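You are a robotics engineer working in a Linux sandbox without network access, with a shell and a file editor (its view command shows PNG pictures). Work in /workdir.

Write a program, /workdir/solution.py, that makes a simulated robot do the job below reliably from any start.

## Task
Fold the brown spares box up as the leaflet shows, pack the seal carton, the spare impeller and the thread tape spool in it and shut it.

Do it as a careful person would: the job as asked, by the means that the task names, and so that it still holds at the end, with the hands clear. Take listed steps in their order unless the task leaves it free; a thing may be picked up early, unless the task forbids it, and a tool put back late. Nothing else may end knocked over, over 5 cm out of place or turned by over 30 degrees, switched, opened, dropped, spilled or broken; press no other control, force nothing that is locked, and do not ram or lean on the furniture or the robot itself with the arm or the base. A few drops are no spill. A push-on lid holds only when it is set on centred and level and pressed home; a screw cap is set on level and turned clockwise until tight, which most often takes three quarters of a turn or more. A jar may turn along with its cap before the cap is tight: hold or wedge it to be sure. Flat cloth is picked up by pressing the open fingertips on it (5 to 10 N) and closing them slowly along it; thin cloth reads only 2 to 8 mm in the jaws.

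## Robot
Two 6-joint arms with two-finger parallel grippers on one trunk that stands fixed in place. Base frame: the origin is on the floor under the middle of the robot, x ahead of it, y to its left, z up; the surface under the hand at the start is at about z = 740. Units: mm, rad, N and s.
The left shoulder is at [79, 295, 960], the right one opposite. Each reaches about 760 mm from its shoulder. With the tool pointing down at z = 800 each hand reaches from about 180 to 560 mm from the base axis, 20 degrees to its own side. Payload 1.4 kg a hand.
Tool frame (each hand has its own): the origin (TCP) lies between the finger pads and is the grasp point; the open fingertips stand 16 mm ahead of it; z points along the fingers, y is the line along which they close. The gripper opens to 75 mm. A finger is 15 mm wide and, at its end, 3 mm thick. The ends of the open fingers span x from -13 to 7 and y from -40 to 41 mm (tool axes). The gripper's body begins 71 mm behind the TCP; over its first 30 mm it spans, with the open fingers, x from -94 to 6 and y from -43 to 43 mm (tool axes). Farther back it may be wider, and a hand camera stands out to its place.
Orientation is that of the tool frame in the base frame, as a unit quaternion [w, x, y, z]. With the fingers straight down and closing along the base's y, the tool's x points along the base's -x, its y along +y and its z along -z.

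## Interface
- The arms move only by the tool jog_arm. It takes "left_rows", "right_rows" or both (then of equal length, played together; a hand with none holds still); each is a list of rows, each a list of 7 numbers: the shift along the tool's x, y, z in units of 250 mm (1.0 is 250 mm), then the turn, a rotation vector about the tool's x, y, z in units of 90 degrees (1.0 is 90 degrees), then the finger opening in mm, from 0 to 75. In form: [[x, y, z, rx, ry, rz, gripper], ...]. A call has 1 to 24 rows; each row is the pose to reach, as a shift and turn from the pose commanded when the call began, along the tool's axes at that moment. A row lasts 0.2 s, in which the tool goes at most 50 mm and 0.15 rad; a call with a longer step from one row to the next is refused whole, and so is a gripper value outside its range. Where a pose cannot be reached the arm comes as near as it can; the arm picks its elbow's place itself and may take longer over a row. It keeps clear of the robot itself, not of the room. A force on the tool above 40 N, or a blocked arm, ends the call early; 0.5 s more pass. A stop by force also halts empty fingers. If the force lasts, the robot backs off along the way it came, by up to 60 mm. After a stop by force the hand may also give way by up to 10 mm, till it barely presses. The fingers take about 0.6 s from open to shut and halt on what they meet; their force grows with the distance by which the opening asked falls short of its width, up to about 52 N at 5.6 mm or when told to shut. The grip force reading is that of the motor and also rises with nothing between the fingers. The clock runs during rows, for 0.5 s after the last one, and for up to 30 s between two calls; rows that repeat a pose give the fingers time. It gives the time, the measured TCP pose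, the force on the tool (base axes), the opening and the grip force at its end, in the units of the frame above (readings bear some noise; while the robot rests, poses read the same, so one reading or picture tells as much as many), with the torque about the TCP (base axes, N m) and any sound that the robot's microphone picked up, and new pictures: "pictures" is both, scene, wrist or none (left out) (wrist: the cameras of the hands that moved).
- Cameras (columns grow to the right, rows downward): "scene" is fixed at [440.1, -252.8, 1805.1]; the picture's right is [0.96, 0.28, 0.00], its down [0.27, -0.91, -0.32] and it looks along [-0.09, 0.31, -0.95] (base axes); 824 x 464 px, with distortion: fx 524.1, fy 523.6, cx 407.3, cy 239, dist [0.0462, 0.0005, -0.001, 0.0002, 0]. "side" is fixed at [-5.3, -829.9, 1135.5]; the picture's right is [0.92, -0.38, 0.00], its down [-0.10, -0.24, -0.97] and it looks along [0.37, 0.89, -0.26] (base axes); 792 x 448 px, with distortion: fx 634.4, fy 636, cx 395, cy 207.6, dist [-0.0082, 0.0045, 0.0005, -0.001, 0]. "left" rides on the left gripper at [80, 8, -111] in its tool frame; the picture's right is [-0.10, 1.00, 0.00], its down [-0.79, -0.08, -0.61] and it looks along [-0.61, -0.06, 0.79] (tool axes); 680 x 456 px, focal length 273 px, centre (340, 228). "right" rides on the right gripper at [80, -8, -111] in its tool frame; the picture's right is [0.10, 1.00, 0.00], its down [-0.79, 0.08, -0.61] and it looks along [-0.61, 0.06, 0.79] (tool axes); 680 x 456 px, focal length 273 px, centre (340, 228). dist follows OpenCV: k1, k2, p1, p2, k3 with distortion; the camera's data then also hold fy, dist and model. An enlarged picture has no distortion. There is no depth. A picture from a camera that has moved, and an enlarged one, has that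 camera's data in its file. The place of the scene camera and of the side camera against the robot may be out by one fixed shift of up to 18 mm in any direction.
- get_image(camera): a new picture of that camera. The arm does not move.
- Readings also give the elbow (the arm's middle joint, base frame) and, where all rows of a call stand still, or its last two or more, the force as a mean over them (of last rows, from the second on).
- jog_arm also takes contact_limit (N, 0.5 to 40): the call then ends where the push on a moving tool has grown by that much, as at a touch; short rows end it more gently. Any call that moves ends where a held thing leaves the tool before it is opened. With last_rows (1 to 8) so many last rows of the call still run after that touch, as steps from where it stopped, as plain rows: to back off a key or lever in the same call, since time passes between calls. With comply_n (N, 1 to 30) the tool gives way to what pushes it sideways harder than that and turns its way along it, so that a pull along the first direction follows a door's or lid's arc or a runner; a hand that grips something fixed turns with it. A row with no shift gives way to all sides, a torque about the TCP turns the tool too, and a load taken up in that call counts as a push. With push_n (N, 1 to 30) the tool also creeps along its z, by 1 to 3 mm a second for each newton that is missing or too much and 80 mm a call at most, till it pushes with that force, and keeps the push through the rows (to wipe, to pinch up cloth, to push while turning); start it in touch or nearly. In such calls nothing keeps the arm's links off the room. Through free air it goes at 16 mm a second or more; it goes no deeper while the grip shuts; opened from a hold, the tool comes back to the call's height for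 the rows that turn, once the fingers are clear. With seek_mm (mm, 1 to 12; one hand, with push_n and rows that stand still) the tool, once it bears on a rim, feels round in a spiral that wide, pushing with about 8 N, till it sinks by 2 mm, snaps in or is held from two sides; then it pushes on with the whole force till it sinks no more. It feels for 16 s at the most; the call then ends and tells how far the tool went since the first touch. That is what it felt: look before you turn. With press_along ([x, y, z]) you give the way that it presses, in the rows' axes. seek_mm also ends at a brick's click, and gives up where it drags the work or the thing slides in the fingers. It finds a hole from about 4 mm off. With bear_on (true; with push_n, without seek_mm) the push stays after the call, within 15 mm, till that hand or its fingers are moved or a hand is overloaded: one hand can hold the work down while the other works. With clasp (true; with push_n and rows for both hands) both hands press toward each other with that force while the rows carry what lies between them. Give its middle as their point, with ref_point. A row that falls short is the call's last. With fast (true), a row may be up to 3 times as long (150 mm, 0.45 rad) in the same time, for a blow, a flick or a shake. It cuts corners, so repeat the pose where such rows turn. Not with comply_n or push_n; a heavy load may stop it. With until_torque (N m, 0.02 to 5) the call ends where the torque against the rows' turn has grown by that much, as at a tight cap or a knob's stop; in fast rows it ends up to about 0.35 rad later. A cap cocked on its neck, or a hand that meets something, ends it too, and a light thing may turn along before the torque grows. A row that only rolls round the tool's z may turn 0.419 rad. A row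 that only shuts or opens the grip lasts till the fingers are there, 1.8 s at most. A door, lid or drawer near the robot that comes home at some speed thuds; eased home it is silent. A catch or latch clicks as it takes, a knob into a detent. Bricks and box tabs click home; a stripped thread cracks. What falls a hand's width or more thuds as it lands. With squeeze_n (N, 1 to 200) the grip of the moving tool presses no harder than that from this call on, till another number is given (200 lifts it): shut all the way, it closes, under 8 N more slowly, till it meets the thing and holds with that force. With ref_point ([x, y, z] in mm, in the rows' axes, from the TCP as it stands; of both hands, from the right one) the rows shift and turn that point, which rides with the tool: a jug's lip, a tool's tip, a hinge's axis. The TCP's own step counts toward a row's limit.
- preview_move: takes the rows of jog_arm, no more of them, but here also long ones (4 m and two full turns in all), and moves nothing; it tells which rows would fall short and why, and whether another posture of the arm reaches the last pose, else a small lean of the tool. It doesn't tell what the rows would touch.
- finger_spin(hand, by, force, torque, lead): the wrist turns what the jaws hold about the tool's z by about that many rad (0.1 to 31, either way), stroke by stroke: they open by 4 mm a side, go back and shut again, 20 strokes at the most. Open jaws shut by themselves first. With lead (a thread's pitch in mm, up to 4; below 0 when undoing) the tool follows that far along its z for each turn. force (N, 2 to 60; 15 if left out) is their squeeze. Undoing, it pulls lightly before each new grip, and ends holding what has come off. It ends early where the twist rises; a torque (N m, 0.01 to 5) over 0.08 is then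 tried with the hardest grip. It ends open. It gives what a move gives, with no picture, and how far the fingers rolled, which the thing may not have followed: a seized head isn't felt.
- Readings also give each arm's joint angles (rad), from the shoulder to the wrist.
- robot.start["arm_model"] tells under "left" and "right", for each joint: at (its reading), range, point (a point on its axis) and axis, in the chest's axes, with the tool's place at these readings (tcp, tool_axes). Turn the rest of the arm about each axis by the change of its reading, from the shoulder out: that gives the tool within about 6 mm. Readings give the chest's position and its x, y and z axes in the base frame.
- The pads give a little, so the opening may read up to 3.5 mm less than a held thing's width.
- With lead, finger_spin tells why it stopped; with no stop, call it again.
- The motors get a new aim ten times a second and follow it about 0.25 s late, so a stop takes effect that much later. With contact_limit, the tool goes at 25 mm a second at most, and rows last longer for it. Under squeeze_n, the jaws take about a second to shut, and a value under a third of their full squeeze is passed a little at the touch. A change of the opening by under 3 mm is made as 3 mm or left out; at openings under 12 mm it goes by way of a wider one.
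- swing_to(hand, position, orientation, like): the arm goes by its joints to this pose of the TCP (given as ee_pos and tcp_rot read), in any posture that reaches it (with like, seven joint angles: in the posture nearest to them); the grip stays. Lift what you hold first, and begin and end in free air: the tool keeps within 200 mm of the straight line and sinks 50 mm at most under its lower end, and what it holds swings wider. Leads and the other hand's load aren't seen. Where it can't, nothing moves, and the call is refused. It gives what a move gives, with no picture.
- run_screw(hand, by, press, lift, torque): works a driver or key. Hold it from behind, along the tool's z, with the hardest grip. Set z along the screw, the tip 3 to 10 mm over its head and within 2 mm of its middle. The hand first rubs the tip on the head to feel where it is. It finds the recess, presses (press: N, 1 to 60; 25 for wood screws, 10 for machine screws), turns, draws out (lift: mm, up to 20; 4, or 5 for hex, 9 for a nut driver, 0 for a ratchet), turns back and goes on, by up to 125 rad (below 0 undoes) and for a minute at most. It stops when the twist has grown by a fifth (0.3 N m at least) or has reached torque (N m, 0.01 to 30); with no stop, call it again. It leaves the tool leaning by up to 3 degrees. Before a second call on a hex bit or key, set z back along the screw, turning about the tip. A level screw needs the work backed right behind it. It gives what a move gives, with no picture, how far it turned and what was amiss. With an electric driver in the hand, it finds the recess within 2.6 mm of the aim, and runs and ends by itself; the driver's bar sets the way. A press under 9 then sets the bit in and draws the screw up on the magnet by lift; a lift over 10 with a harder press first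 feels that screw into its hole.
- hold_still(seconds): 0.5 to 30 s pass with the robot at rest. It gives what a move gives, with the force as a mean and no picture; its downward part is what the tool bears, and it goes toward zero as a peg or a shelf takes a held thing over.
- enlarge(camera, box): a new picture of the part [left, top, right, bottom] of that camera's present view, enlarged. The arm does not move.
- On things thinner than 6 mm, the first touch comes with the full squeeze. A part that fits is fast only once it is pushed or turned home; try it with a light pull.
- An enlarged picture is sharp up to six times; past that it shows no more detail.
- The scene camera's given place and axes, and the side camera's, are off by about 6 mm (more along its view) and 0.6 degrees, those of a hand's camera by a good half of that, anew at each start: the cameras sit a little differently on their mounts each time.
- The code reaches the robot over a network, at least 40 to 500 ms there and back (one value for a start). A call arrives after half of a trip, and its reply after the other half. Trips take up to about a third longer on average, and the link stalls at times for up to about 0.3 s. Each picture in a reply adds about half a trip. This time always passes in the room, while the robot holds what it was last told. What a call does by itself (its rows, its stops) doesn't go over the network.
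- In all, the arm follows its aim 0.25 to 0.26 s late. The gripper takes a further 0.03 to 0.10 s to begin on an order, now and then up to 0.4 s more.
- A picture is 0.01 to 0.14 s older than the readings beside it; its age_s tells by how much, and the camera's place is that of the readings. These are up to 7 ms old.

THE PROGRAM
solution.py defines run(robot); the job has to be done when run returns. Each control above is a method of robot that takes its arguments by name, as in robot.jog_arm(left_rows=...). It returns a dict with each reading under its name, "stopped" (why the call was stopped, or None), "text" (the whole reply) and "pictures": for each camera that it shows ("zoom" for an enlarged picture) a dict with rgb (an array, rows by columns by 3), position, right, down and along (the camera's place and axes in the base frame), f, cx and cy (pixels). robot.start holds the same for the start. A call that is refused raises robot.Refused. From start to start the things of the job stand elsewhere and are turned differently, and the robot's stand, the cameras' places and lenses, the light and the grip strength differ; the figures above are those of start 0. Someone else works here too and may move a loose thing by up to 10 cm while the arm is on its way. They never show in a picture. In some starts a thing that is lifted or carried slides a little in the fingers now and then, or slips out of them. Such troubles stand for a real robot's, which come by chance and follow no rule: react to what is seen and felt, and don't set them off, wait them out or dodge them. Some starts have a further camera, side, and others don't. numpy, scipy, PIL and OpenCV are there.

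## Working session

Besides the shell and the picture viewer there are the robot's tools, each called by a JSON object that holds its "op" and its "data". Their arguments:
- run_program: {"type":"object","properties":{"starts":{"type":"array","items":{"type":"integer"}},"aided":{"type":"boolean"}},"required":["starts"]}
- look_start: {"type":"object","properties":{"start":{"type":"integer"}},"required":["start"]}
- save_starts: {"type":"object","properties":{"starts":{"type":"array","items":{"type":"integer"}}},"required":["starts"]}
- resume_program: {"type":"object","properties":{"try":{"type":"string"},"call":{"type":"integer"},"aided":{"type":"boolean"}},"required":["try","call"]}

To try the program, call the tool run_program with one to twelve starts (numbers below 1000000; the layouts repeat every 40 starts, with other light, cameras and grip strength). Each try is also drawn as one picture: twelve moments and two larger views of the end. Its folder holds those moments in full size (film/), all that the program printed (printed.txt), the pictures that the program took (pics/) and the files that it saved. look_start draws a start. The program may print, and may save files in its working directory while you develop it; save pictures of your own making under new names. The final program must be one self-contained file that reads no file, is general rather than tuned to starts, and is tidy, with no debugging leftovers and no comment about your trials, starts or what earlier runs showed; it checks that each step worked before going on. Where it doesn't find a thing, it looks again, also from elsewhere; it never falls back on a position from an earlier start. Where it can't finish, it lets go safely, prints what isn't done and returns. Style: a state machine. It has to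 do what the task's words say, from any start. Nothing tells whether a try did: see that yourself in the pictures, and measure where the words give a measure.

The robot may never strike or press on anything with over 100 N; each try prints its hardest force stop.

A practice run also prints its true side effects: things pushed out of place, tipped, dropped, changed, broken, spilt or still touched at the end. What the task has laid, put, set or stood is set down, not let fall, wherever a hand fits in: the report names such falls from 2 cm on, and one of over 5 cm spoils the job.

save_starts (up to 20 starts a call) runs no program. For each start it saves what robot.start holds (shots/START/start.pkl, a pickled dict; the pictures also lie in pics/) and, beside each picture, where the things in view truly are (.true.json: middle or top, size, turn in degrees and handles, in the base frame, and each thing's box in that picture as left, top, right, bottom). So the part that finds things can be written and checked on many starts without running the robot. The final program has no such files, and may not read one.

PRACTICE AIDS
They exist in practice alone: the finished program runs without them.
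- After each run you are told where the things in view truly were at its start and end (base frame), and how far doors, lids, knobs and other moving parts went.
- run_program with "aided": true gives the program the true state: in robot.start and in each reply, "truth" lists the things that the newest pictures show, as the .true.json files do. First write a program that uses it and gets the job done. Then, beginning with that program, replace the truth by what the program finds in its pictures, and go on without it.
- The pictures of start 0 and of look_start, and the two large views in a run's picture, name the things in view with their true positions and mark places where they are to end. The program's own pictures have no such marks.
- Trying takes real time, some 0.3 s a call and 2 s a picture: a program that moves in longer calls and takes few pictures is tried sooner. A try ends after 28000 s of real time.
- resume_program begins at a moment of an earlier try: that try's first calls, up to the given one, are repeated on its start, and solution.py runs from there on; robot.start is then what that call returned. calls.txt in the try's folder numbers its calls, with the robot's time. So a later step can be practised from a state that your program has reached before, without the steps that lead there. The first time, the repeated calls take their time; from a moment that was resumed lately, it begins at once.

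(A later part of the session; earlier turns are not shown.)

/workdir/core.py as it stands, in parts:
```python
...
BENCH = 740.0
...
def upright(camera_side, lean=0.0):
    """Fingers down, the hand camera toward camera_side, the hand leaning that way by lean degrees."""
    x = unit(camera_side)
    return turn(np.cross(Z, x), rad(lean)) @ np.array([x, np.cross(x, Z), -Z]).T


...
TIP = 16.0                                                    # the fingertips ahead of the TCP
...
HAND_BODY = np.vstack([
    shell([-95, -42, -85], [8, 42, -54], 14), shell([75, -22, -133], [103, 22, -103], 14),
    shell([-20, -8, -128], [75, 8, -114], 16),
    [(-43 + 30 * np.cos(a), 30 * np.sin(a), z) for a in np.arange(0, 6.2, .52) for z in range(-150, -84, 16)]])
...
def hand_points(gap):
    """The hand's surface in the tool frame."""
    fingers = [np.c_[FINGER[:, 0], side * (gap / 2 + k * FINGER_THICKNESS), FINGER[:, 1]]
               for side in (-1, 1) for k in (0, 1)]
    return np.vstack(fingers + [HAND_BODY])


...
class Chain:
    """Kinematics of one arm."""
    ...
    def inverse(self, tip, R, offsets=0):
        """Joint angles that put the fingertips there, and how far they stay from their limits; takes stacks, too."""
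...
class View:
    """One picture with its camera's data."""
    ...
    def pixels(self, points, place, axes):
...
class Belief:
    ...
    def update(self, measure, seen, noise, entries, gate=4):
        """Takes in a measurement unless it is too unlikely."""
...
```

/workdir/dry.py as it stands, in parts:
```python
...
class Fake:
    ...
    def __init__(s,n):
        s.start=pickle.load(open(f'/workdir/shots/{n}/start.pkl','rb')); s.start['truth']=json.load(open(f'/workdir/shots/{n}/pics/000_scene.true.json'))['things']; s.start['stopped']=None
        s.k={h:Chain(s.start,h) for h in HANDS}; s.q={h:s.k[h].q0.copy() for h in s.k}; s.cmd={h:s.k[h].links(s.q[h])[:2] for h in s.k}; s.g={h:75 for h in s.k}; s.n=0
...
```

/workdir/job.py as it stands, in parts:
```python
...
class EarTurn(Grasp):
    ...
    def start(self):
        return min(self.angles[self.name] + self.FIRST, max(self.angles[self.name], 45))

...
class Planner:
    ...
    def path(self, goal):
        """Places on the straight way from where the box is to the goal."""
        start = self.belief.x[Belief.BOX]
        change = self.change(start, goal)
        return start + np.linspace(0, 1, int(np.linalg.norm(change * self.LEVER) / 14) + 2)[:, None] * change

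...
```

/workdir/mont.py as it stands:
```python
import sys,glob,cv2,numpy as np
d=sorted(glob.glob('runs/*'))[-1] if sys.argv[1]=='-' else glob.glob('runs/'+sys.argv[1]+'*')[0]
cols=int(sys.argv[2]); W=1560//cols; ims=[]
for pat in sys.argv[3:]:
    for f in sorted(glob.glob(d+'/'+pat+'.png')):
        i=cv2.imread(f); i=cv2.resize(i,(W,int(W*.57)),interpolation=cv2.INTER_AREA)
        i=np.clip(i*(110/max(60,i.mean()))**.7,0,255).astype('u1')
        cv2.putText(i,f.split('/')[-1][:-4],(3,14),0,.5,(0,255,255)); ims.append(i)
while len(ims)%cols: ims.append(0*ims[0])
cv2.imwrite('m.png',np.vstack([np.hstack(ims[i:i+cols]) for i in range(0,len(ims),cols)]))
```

{"op": "resume_program", "data": {"try": "069_start10", "call": 615, "aided": true}}

```text
start 10: the program ran to its end; ended at 1291 s after 43 calls; force stops 0; side effects: none; picture: runs/070_start10/film.png
truly, at the start (base frame, mm): brown spares box middle [392.0, -16.0, 741.0], turned 45.0 degrees; seal carton middle [253.0, -260.0, 752.0], turned 23.0 degrees; brown spares box inside top [391.0, -15.0, 743.0], turned 45.0 degrees; spare impeller middle [469.0, -253.0, 751.0], turned -74.0 degrees; thread tape spool middle [620.0, -203.0, 749.0], turned -129.0 degrees; brown spares box left back ear middle [246.0, -31.0, 741.0], turned to 0.0 degrees (shut 90.0, open 0.0); brown spares box back wall middle [326.0, 50.0, 741.0], turned to -0.0 degrees (shut 90.0, open 0.0); brown spares box left front ear middle [377.0, -162.0, 741.0], turned to -0.0 degrees (shut 90.0, open 0.0); brown spares box left lid wing middle [188.0, 43.0, 741.0], turned to 0.0 degrees (shut 90.0, open 0.0); brown spares box lid middle [263.0, 113.0, 741.0], turned to -0.0 degrees (shut 90.0, open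 0.0); brown spares box left side middle [311.0, -97.0, 741.0], turned to -0.0 degrees (shut 90.0, open 0.0); brown spares box lid flap middle [203.0, 173.0, 741.0], turned to 0.0 degrees (shut 90.0, open 0.0); brown spares box right back ear middle [407.0, 130.0, 741.0], turned to 0.0 degrees (shut 90.0, open 0.0); brown spares box right lid wing middle [333.0, 188.0, 741.0], turned to 0.0 degrees (shut 90.0, open 0.0); brown spares box front wall middle [459.0, -83.0, 741.0], turned to -0.0 degrees (shut 90.0, open 0.0); brown spares box wall top middle [481.0, -105.0, 741.0], turned to -0.0 degrees (shut 90.0, open 0.0)
truly, at the end (base frame, mm): brown spares box middle [382.0, 79.0, 741.0], turned -2.0 degrees; seal carton middle [253.0, -260.0, 752.0], turned 23.0 degrees; brown spares box inside top [382.0, 81.0, 743.0], turned -2.0 degrees; spare impeller middle [469.0, -253.0, 751.0], turned -74.0 degrees; thread tape spool middle [620.0, -203.0, 749.0], turned -129.0 degrees; brown spares box wall top middle [380.0, 15.0, 797.0], turned to 81.3 degrees (shut 90.0, open 0.0); brown spares box lid middle [383.0, 86.0, 794.0], turned to 94.6 degrees (shut 90.0, open 0.0); brown spares box inner wall middle [381.0, 19.0, 770.0], turned to 97.9 degrees (shut 90.0, open 0.0); brown spares box front wall middle [380.0, 12.0, 769.0], turned to 89.6 degrees (shut 90.0, open 0.0); brown spares box lid flap middle [381.0, 24.0, 768.0], turned to 85.2 degrees (shut 90.0, open 0.0); brown spares box left lid wing middle [300.0, 86.0, 773.0], turned to 88.3 degrees (shut 90.0, open 0.0); brown spares box left side middle [296.0, 82.0, 769.0], turned to 89.7 degrees (shut 90.0, open 0.0); brown spares box left back ear middle [327.0, 144.0, 769.0], turned to 89.5 degrees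 (shut 90.0, open 0.0); brown spares box right lid wing middle [465.0, 81.0, 773.0], turned to 89.6 degrees (shut 90.0, open 0.0); brown spares box back wall middle [385.0, 147.0, 769.0], turned to 87.8 degrees (shut 90.0, open 0.0); brown spares box right side middle [469.0, 76.0, 769.0], turned to 89.7 degrees (shut 90.0, open 0.0)
truly, parts that move: brown spares box left back ear turns from 90 (shut) to 0 (open) degrees: 0 at the start, 0 to 90.8 on the way, 89.5 at the end; brown spares box back wall turns from 90 (shut) to 0 (open) degrees: -0 at the start, -0.7 to 90.4 on the way, 87.8 at the end; brown spares box left front ear turns from 90 (shut) to 0 (open) degrees: -0 at the start, -0 to 90 on the way, 89.6 at the end; brown spares box left lid wing turns from 90 (shut) to 0 (open) degrees: 0 at the start, 0 to 148.3 on the way, 88.3 at the end; brown spares box lid turns from 90 (shut) to 0 (open) degrees: -0 at the start, -0.3 to 94.6 on the way, 94.6 at the end; brown spares box left side turns from 90 (shut) to 0 (open) degrees: -0 at the start, -0 to 89.7 on the way, 89.7 at the end; brown spares box lid flap turns from 90 (shut) to 0 (open) degrees: 0 at the start, 0 to 122 on the way, 85.2 at the end; brown spares box right back ear turns from 90 (shut) to 0 (open) degrees: 0 at the start, 0 to 90 on the way, 89.6 at the end
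 lid [ 90  12 -20  32] [ 2.9 -7.4  4.2] {'B': 89.3, 'lid': 9.4, 'flap': 113.8} [386, 65] -3.0 [-22.1  27.3 158.8] F[-0.6  1.   1.3] g30.0/2.0
 lid [90 40  9 32] [  5.3 -11.9   4.6] {'B': 90.4, 'lid': 37.9, 'flap': 114.7} [386, 63] -2.0 [-19.7 -19.5 132.5] F[-2.   1.3  3.3] g30.6/2.2
 lid [89 74 40 32] [ 1.4 -4.6  1. ] {'lid': 73.6, 'flap': 111.5} [382, 78] -2.0 [-23.6 -38.4  77.6] F[-0.   1.7  0.9] g30.6/2.5
 lid [90 74 25 44] [0.  1.6 0. ] {'B': 86.4, 'lid': 77.8, 'flap': 95.0} [382, 79] -2.0 [-25.  -40.9  76.4] F[ 2.2 -1.7  1. ] g44.0/0.2
 lid [90 76  5 58] [-1.1  3.5 -0.8] {'lid': 79.0} [382, 79] -2.0 [-26.1 -47.9  79.4] F[ 1.4 -0.3  1.1] g58.4/0.7
 lid [90 93  0 60] [-0.6  2.4  0.6] {'B': 89.4, 'lid': 92.8, 'flap': 87.3} [382, 79] -2.0 [-25.6 -52.9  56.5] F[ 0.2 -0.9  2.6] g58.4/0.4
 pressed {'lid': 94.0, 'flap': 86.0} [382, 79] -2.0 [-25.3 -53.7  55.9] F[ 0.2 -0.2  8.6] g58.2/0.1
 off {'B': 87.8} [382, 79] -2.0 [-25.2 -52.7  66.3] F[-0.7  0.7 -1.4] g58.2/0.1
 off {} [382, 79] -2.0 [-24.7 -53.1 142.9] F[-0.3 -0.4 -0.7] g58.2/0.0
end {} [382, 79] -2.0
```

```bash
cd /workdir; python mont.py 070 3 'e0[2359]*' 'e08*'
```

```text
(no output)
```

View /workdir/m.png

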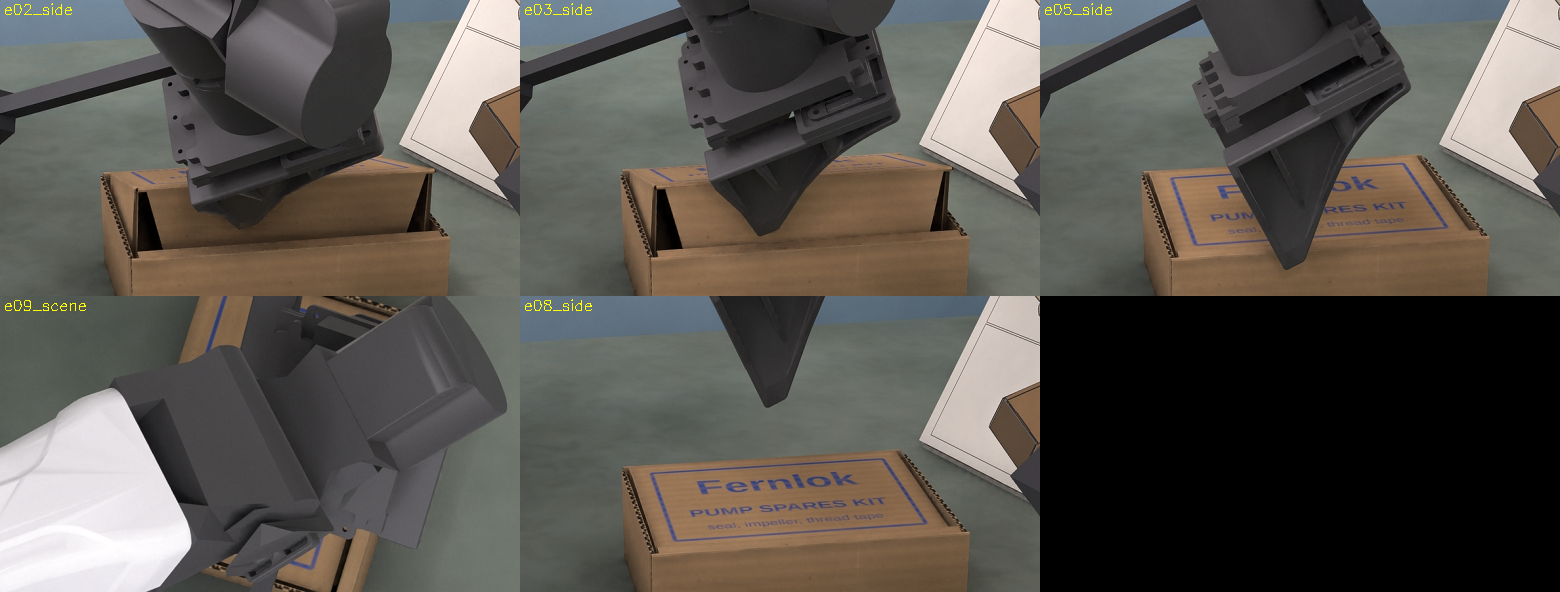

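```bash
cd /workdir; cat > /tmp/a.py <<'E'
import json,cv2,numpy as np,pickle
ims=[]
for n in (3,8,11,17,25,32):
    i=cv2.imread(f'shots/{n}/pics/000_scene.png'); i=cv2.resize(i,(780,440)); cv2.putText(i,str(n),(5,25),0,1,(0,255,255),2); ims.append(i)
cv2.imwrite('m.png',np.vstack([np.hstack(ims[i:i+2]) for i in (0,2,4)]))
env=pickle.load(open('state/env.pkl','rb'))
for n in range(40):
    T={}
    for c in('scene','side','left','right'):
        try: T.update({t['name']:t for t in json.load(open(f'shots/{n}/pics/000_{c}.true.json'))['things']})
        except Exception: pass
    s=''
    for k in('seal carton','spare impeller','thread tape spool'):
        if k in T: c=T[k]['centre']; s+=f' ({c[0]:.0f},{c[1]:.0f}) r{np.hypot(c[0]-60,c[1]+300):.0f} l{np.hypot(c[0]-60,c[1]-300):.0f}'
        else: s+=' --'
    b=T['brown spares box']; print(n,'box',[int(x) for x in b['centre'][:2]],int(b['yaw']),'edge',int(env[n][0]),s)
E
python /tmp/a.py
```

```text
0 box [345, 239] 149 edge 196  (472,-227) r418 l669 (375,-80) r384 l494 (511,-104) r492 l605
1 box [460, 70] 3 edge 247  (306,-259) r249 l611 (434,-185) r391 l612 (574,-170) r530 l696
2 box [474, 76] 25 edge 250  (387,-149) r360 l555 (560,-182) r514 l694 (431,-344) r374 l743
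3 box [381, 243] 158 edge 202  (512,16) r552 l534 (319,-114) r319 l488 (477,-163) r439 l623
4 box [525, 82] 18 edge 298  (351,-108) r349 l501 (495,-154) r459 l629 (377,-282) r318 l663
5 box [397, -76] -30 edge 250  (563,-234) r507 l734 (564,-322) r504 l801 (379,-316) r319 l694
6 box [446, 248] 149 edge 250  (429,-142) r401 l576 (524,-93) r508 l608 (310,-111) r313 l481
7 box [479, 142] -1 edge 298  (356,-176) r321 l561 (417,-258) r359 l662 (559,-146) r522 l669
8 box [289, 144] -2 edge 157  (404,-82) r407 l514 (283,-108) r294 l465 (533,-60) r530 l594
9 box [478, -11] -10 edge 298  (544,-282) r484 l757 (428,-281) r368 l688 (641,-167) r596 l745
10 box [392, -16] 45 edge 199  (253,-260) r197 l592 (469,-253) r412 l688 (620,-203) r568 l753
11 box [313, 235] -1 edge 196  (301,-77) r328 l447 (355,-182) r318 l565 (480,-58) r485 l552
12 box [494, 212] -156 edge 247  (372,-157) r343 l553 (493,-242) r437 l694 (380,-46) r409 l471
13 box [406, 45] 13 edge 196  (405,-351) r349 l737 (544,-158) r504 l666 (392,-239) r338 l633
14 box [439, 138] -22 edge 250  (588,-73) r575 l646 (418,-307) r358 l705 (494,-139) r463 l617
15 box [422, 42] 34 edge 247  (326,-178) r293 l547 (545,-195) r496 l693 (392,-341) r335 l722
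16 box [467, 157] -9 edge 250  (424,-114) r409 l551 (623,-53) r615 l665 (578,-142) r542 l681
17 box [501, 168] 6 edge 298  (492,-160) r454 l631 (474,-79) r469 l561 (711,-24) r707 l727
18 box [420, 259] -4 edge 298  (406,11) r465 l451 (557,-11) r575 l586 (622,-150) r582 l720
19 box [459, 92] 2 edge 247  (427,-164) r391 l592 (626,-105) r599 l696 (395,-289) r335 l678
20 box [404, 52] -30 edge 250  (444,-282) r384 l697 (439,-189) r395 l619 (626,-231) r570 l776
21 box [356, 90] -17 edge 199  (531,-127) r502 l636 (320,-154) r298 l523 (411,-160) r378 l579
22 box [375, 21] 53 edge 175  (209,-237) r162 l557 (352,-373) r301 l734 (541,-218) r488 l707
23 box [446, 151] -26 edge 247  (529,-100) r510 l616 (600,0) r618 l618 (344,-114) r339 l502
24 box [374, 235] -156 edge 199  (261,5) r365 l357 (258,-147) r250 l489 (493,-109) r473 l596
25 box [368, 178] -23 edge 199  (419,-62) r431 l510 (338,-80) r355 l471 (380,-208) r333 l600
26 box [429, 34] 32 edge 247  (426,-248) r370 l659 (584,-271) r525 l775 (306,-141) r293 l505
27 box [356, 301] -19 edge 199  (328,-12) r393 l411 (425,-43) r446 l501 (535,109) r627 l512
28 box [459, 97] -169 edge 298  (373,-238) r319 l622 (699,-93) r672 l750 (667,-221) r612 l800
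29 box [522, 209] -172 edge 298  (505,-199) r456 l669 (391,-98) r388 l518 (367,20) r443 l416
30 box [515, 198] -156 edge 349  (398,-28) r434 l471 (440,-151) r408 l590 (747,-68) r725 l779
31 box [516, 100] 34 edge 352  (406,-158) r374 l574 (485,-219) r433 l671 (742,-187) r691 l838
32 box [368, 140] -153 edge 151  (254,-113) r269 l456 (467,-233) r412 l671 (358,-181) r321 l566
33 box [479, 44] 12 edge 202  (344,-324) r285 l686 (305,-170) r277 l530 (520,-201) r471 l680
34 box [499, 176] -167 edge 247  (339,-192) r299 l566 (602,-216) r548 l748 (447,-262) r389 l682
35 box [484, 274] 49 edge 250  (416,-35) r444 l489 (607,-60) r597 l655 (617,40) r653 l615
36 box [487, 154] 36 edge 346  (619,-72) r604 l671 (430,-107) r417 l550 (615,-207) r563 l752
37 box [450, 50] 27 edge 247  (604,-244) r547 l769 (487,-196) r439 l654 (328,-241) r274 l604
38 box [458, 189] 173 edge 250  (455,-198) r408 l636 (343,-190) r304 l566 (672,-174) r625 l774
39 box [456, 173] 8 edge 295  (354,-123) r343 l515 (515,-71) r509 l587 (687,-180) r638 l790
```

View /workdir/m.png

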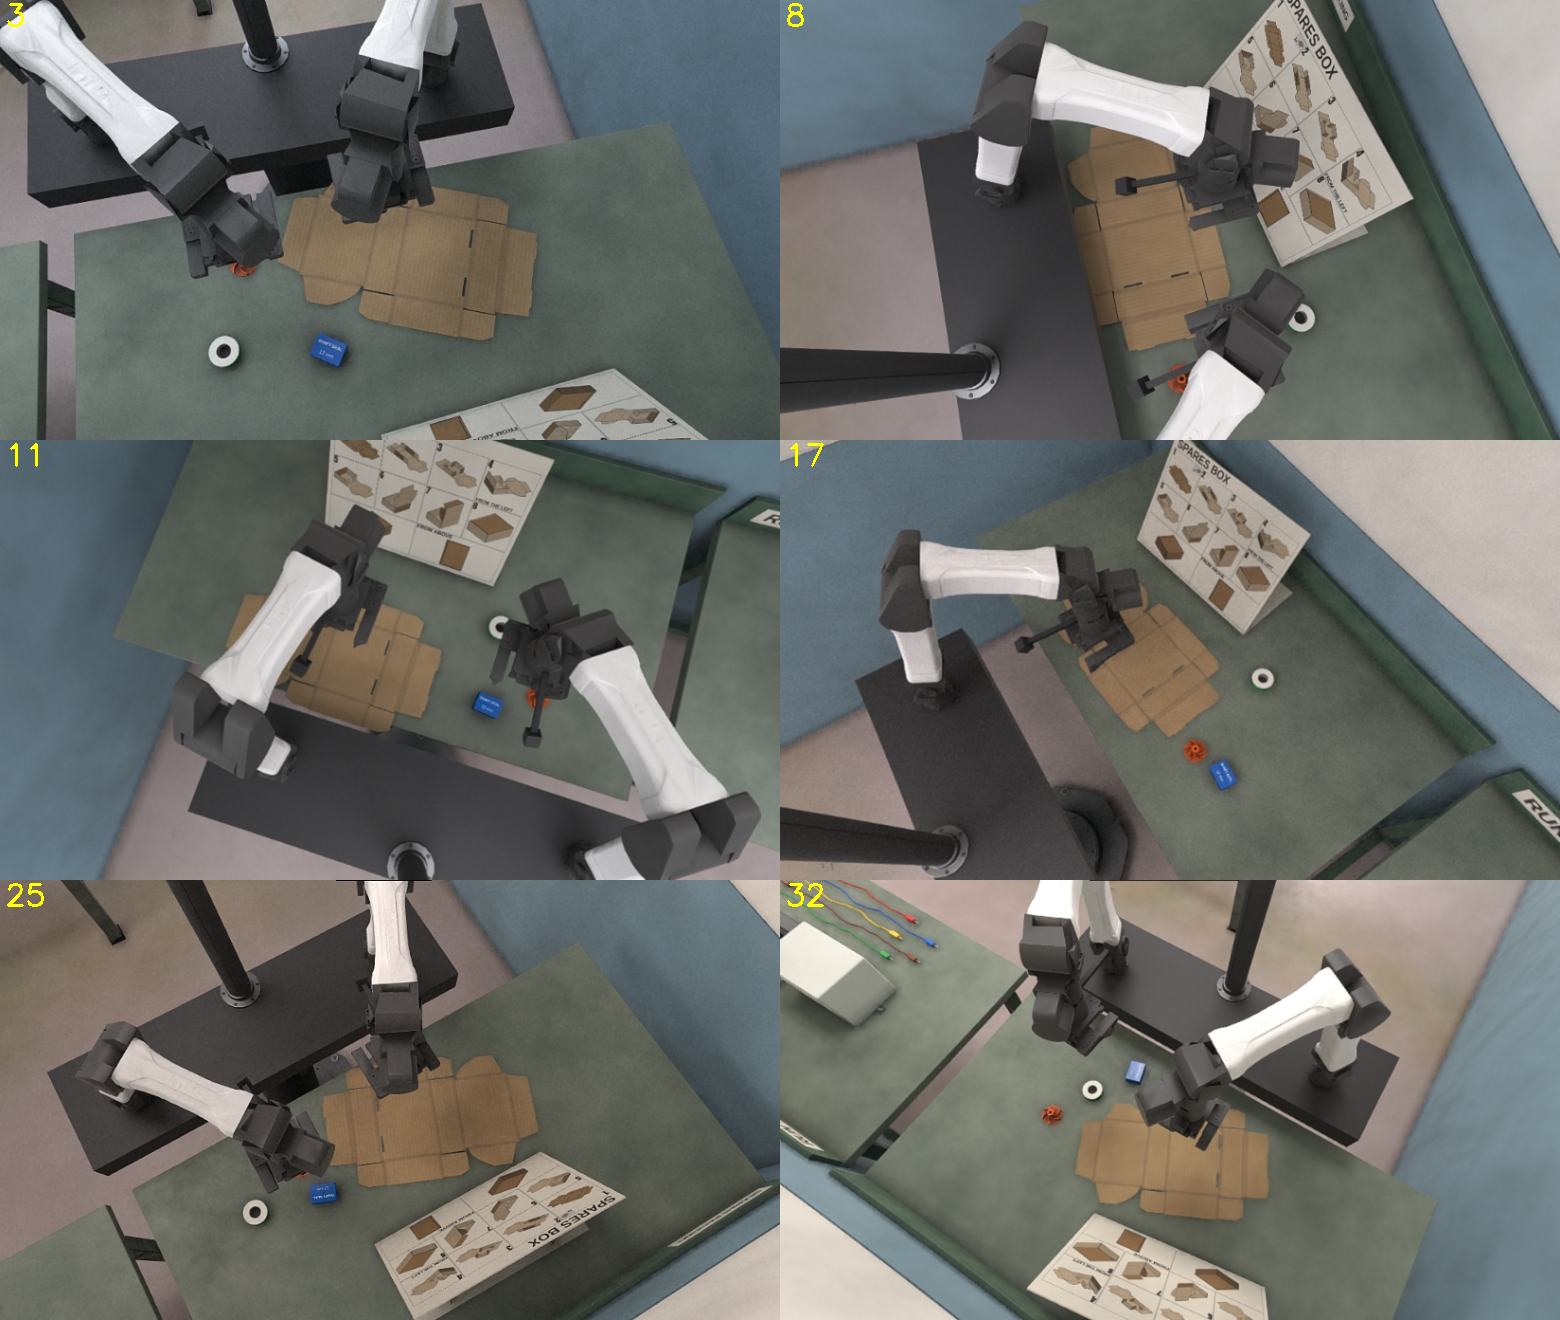

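```bash
cd /workdir; cat > /tmp/a.py <<'E'
import sys; sys.path.insert(0,'/workdir')
from sv import *
import pickle
ims=[]
for n in range(40):
    st=pickle.load(open(f'shots/{n}/start.pkl','rb')); v=View(st['pictures']['scene'],'scene')
    g=np.stack(np.meshgrid(np.arange(1150,50,-7.5),np.arange(750,-750,-7.7),BENCH,indexing='ij'),-1)[:,:,0]
    px=v.pixels(g,v.place,v.axes).astype('f4'); im=cv2.remap(v.rgb[...,::-1],px[...,0],px[...,1],cv2.INTER_AREA)
    im=np.clip(im*(130/v.rgb.mean()),0,255).astype('u1')
    for y in(-400,500): c=int((750-y)/7.7); im[::3,c]=(0,255,255)
    im[int((1150-800)/7.5),::3]=(0,255,255)
    cv2.putText(im,str(n),(2,12),0,.45,(0,255,255),1); ims.append(im)
cv2.imwrite('m.png',np.vstack([np.hstack(ims[i:i+8]) for i in range(0,40,8)]))
E
python /tmp/a.py
```

```text
(no output)
```

View /workdir/m.png

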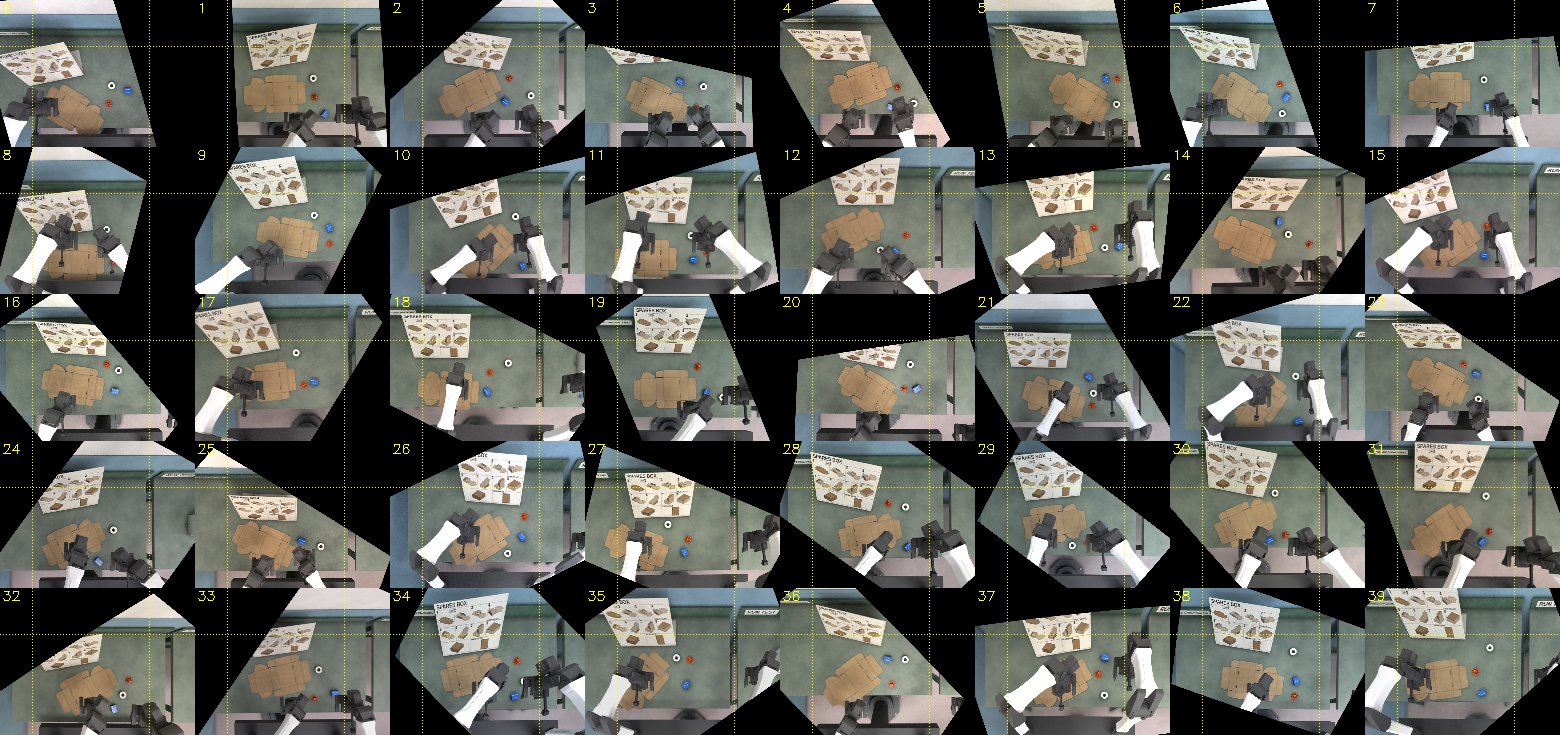

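```bash
cd /workdir; cat > /tmp/a.py <<'E'
import json,cv2,numpy as np
rows=[]
for k in('seal carton','spare impeller','thread tape spool'):
  for cams in(('right','left'),('scene',)):
    ims=[]
    for n in range(40):
      for c in cams:
        T={t['name']:t for t in json.load(open(f'shots/{n}/pics/000_{c}.true.json'))['things']}
        if k in T and len(ims)<12:
            l,t,r,b=T[k]['box'] if 'box' in T[k] else T[k]['in_picture']; i=cv2.imread(f'shots/{n}/pics/000_{c}.png'); u,v=int((l+r)/2),int((t+b)/2); h=int(max(r-l,b-t)*.75)
            if u-h<0 or v-h<0 or u+h>i.shape[1] or v+h>i.shape[0]: continue
            ims.append(cv2.resize(i[v-h:v+h,u-h:u+h],(130,130),interpolation=cv2.INTER_CUBIC))
    while len(ims)<12: ims.append(0*ims[0])
    rows.append(np.hstack(ims))
cv2.imwrite('m.png',np.vstack(rows)); print(T.get(k))
E
python /tmp/a.py; head -c 900 shots/3/pics/000_scene.true.json
```

```text
{"time_s": 0.0, "things": [{"name": "brown spares box", "centre": [381.0, 243.0, 741.0], "size": [173.0, 133.0, 3.0], "yaw": 158.0, "tilt": 0, "foot_top_z": [740.0, 743.0], "box": [416, 220, 504, 326]}, {"name": "seal carton", "centre": [512.0, 16.0, 752.0], "size": [55.0, 40.0, 24.0], "yaw": 56.0, "tilt": 0, "foot_top_z": [740.0, 764.0], "box": [327, 351, 368, 388]}, {"name": "brown spares box inside", "top": [380.0, 241.0, 743.0], "size": [146.0, 96.0], "yaw": 158.0}, {"name": "spare impeller", "centre": [319.0, -114.0, 751.0], "size": [52.0, 52.0, 22.0], "yaw": -46.0, "tilt": 0, "foot_top_z": [740.0, 762.0], "box": [243, 277, 272, 292]}, {"name": "thread tape spool", "centre": [477.0, -163.0, 749.0], "size": [54.0, 54.0, 18.0], "yaw": -96.0, "tilt": 0, "foot_top_z": [740.0, 758.0], "box": [220, 354, 255, 388]}, {"name": "brown spares box lid flap", "centre": [278.0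, -5.0, 741.0], "hanTraceback (most recent call last):
  File "/tmp/a.py", line 10, in <module>
    l,t,r,b=T[k]['box'] if 'box' in T[k] else T[k]['in_picture']; i=cv2.imread(f'shots/{n}/pics/000_{c}.png'); u,v=int((l+r)/2),int((t+b)/2); h=int(max(r-l,b-t)*.75)
                                              ~~~~^^^^^^^^^^^^^^
KeyError: 'in_picture'
```

View /workdir/m.png

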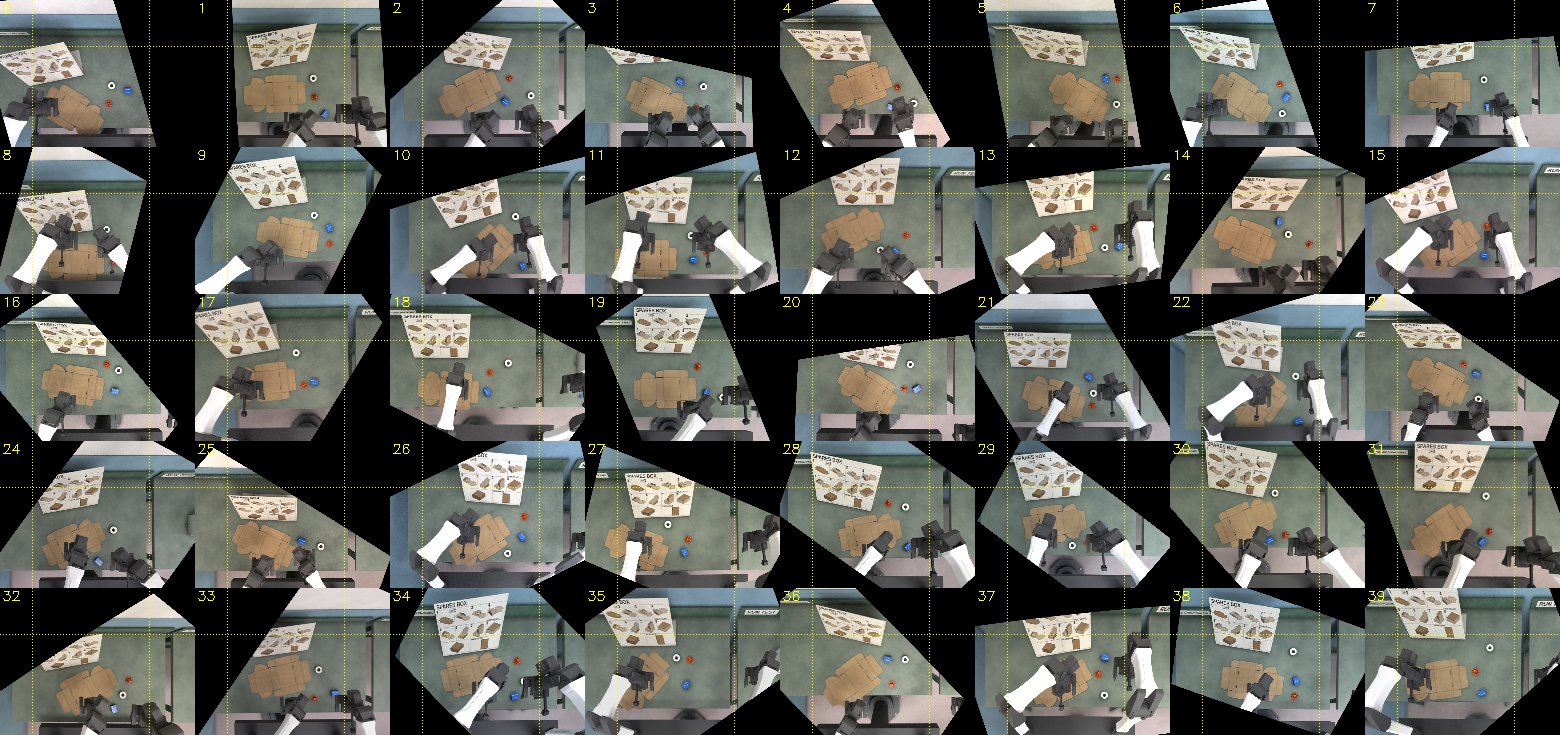

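```bash
cd /workdir; sed -i "s/if k in T and len(ims)<12:/if k in T and 'box' in T[k] and len(ims)<12:/" /tmp/a.py; python /tmp/a.py
```

```text
{'name': 'thread tape spool', 'centre': [687.0, -180.0, 749.0], 'size': [54.0, 54.0, 18.0], 'yaw': 145.0, 'tilt': 0, 'foot_top_z': [740.0, 758.0], 'box': [536, 245, 561, 269]}
```

View /workdir/m.png

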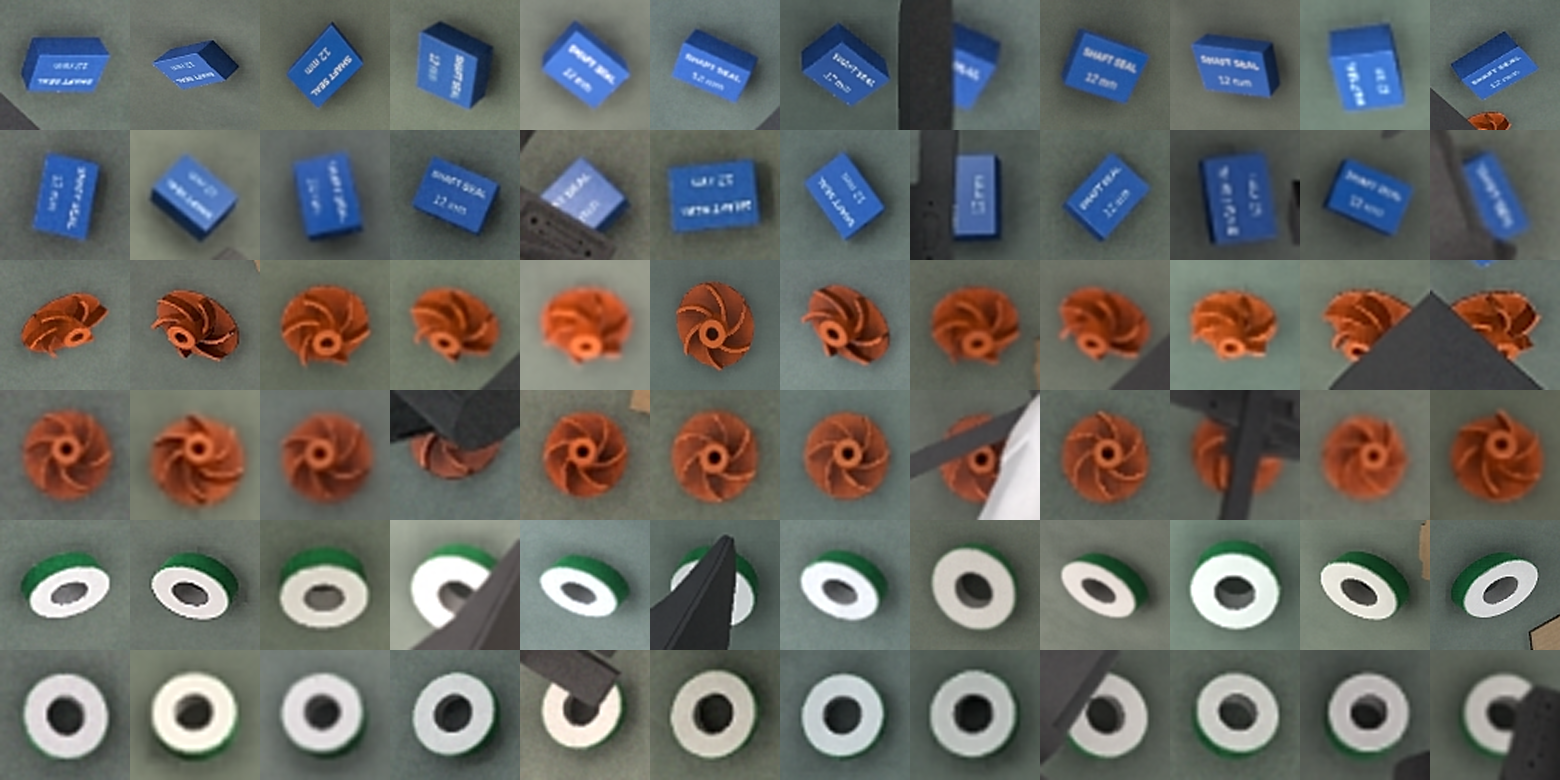

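```bash
cd /workdir
cat > /tmp/a.py <<'E'
import sys; sys.path.insert(0,'/workdir')
from core import *
import pickle
for n in(30,17,0):
  st=pickle.load(open(f'shots/{n}/start.pkl','rb')); c=Chain(st,'right'); print(n,c.foot,st['chest position'],c.low,c.high)
for lean in(-36,-30,-20,0,15,25,35,40,45,48,51,55):
  out=[]
  for sgn in(1,-1):
    R=upright(-sgn*X,lean); low=((hand_points(70)-TIP*Z)@R.T)[:,2].min(); body=((HAND_BODY-TIP*Z)@R.T)[:,2].min()
    rs=np.arange(100,800,2.); tips=np.c_[c.foot[0]+rs,0*rs+c.foot[1],0*rs+748]
    q,room=c.inverse(tips,np.array([R]*len(rs)))
    out.append([(rs[room>m].min(),rs[room>m].max()) if (room>m).any() else None for m in(0,.03,.08)])
  print(lean,round(low),round(body),out[0])
E
python /tmp/a.py | sed 's/np.float64//g'
```

```text
30 [  60.1 -299.9  919.1] [0.1, 0.1, 960.0] [-2.58309 -1.53589  0.03491 -1.53589  0.03491 -2.05949] [3.01942 2.05949 3.05433 1.53589 3.10669 2.05949]
17 [  60.  -299.8  919.1] [-0.0, 0.2, 960.0] [-2.58309 -1.53589  0.03491 -1.53589  0.03491 -2.05949] [3.01942 2.05949 3.05433 1.53589 3.10669 2.05949]
0 [  60.1 -300.   918.9] [0.1, -0.0, 959.8] [-2.58309 -1.53589  0.03491 -1.53589  0.03491 -2.05949] [3.01942 2.05949 3.05433 1.53589 3.10669 2.05949]
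-36 -5 1 [((100.0), (316.0)), ((100.0), (314.0)), ((100.0), (306.0))]
-30 -2 13 [((100.0), (348.0)), ((100.0), (344.0)), ((100.0), (340.0))]
-20 -2 33 [((100.0), (398.0)), ((100.0), (398.0)), ((100.0), (394.0))]
0 0 70 [((100.0), (488.0)), ((100.0), (486.0)), ((100.0), (484.0))]
15 -2 66 [((116.0), (556.0)), ((122.0), (554.0)), ((132.0), (552.0))]
25 -3 60 [((164.0), (602.0)), ((170.0), (600.0)), ((180.0), (596.0))]
35 -3 38 [((214.0), (646.0)), ((218.0), (644.0)), ((228.0), (640.0))]
40 -4 25 [((236.0), (666.0)), ((242.0), (664.0)), ((250.0), (660.0))]
45 -4 11 [((256.0), (684.0)), ((262.0), (682.0)), ((270.0), (680.0))]
48 -4 3 [((266.0), (696.0)), ((272.0), (694.0)), ((280.0), (690.0))]
51 -5 -5 [((276.0), (706.0)), ((280.0), (704.0)), ((290.0), (700.0))]
55 -16 -16 [((286.0), (718.0)), ((290.0), (716.0)), ((300.0), (714.0))]
```

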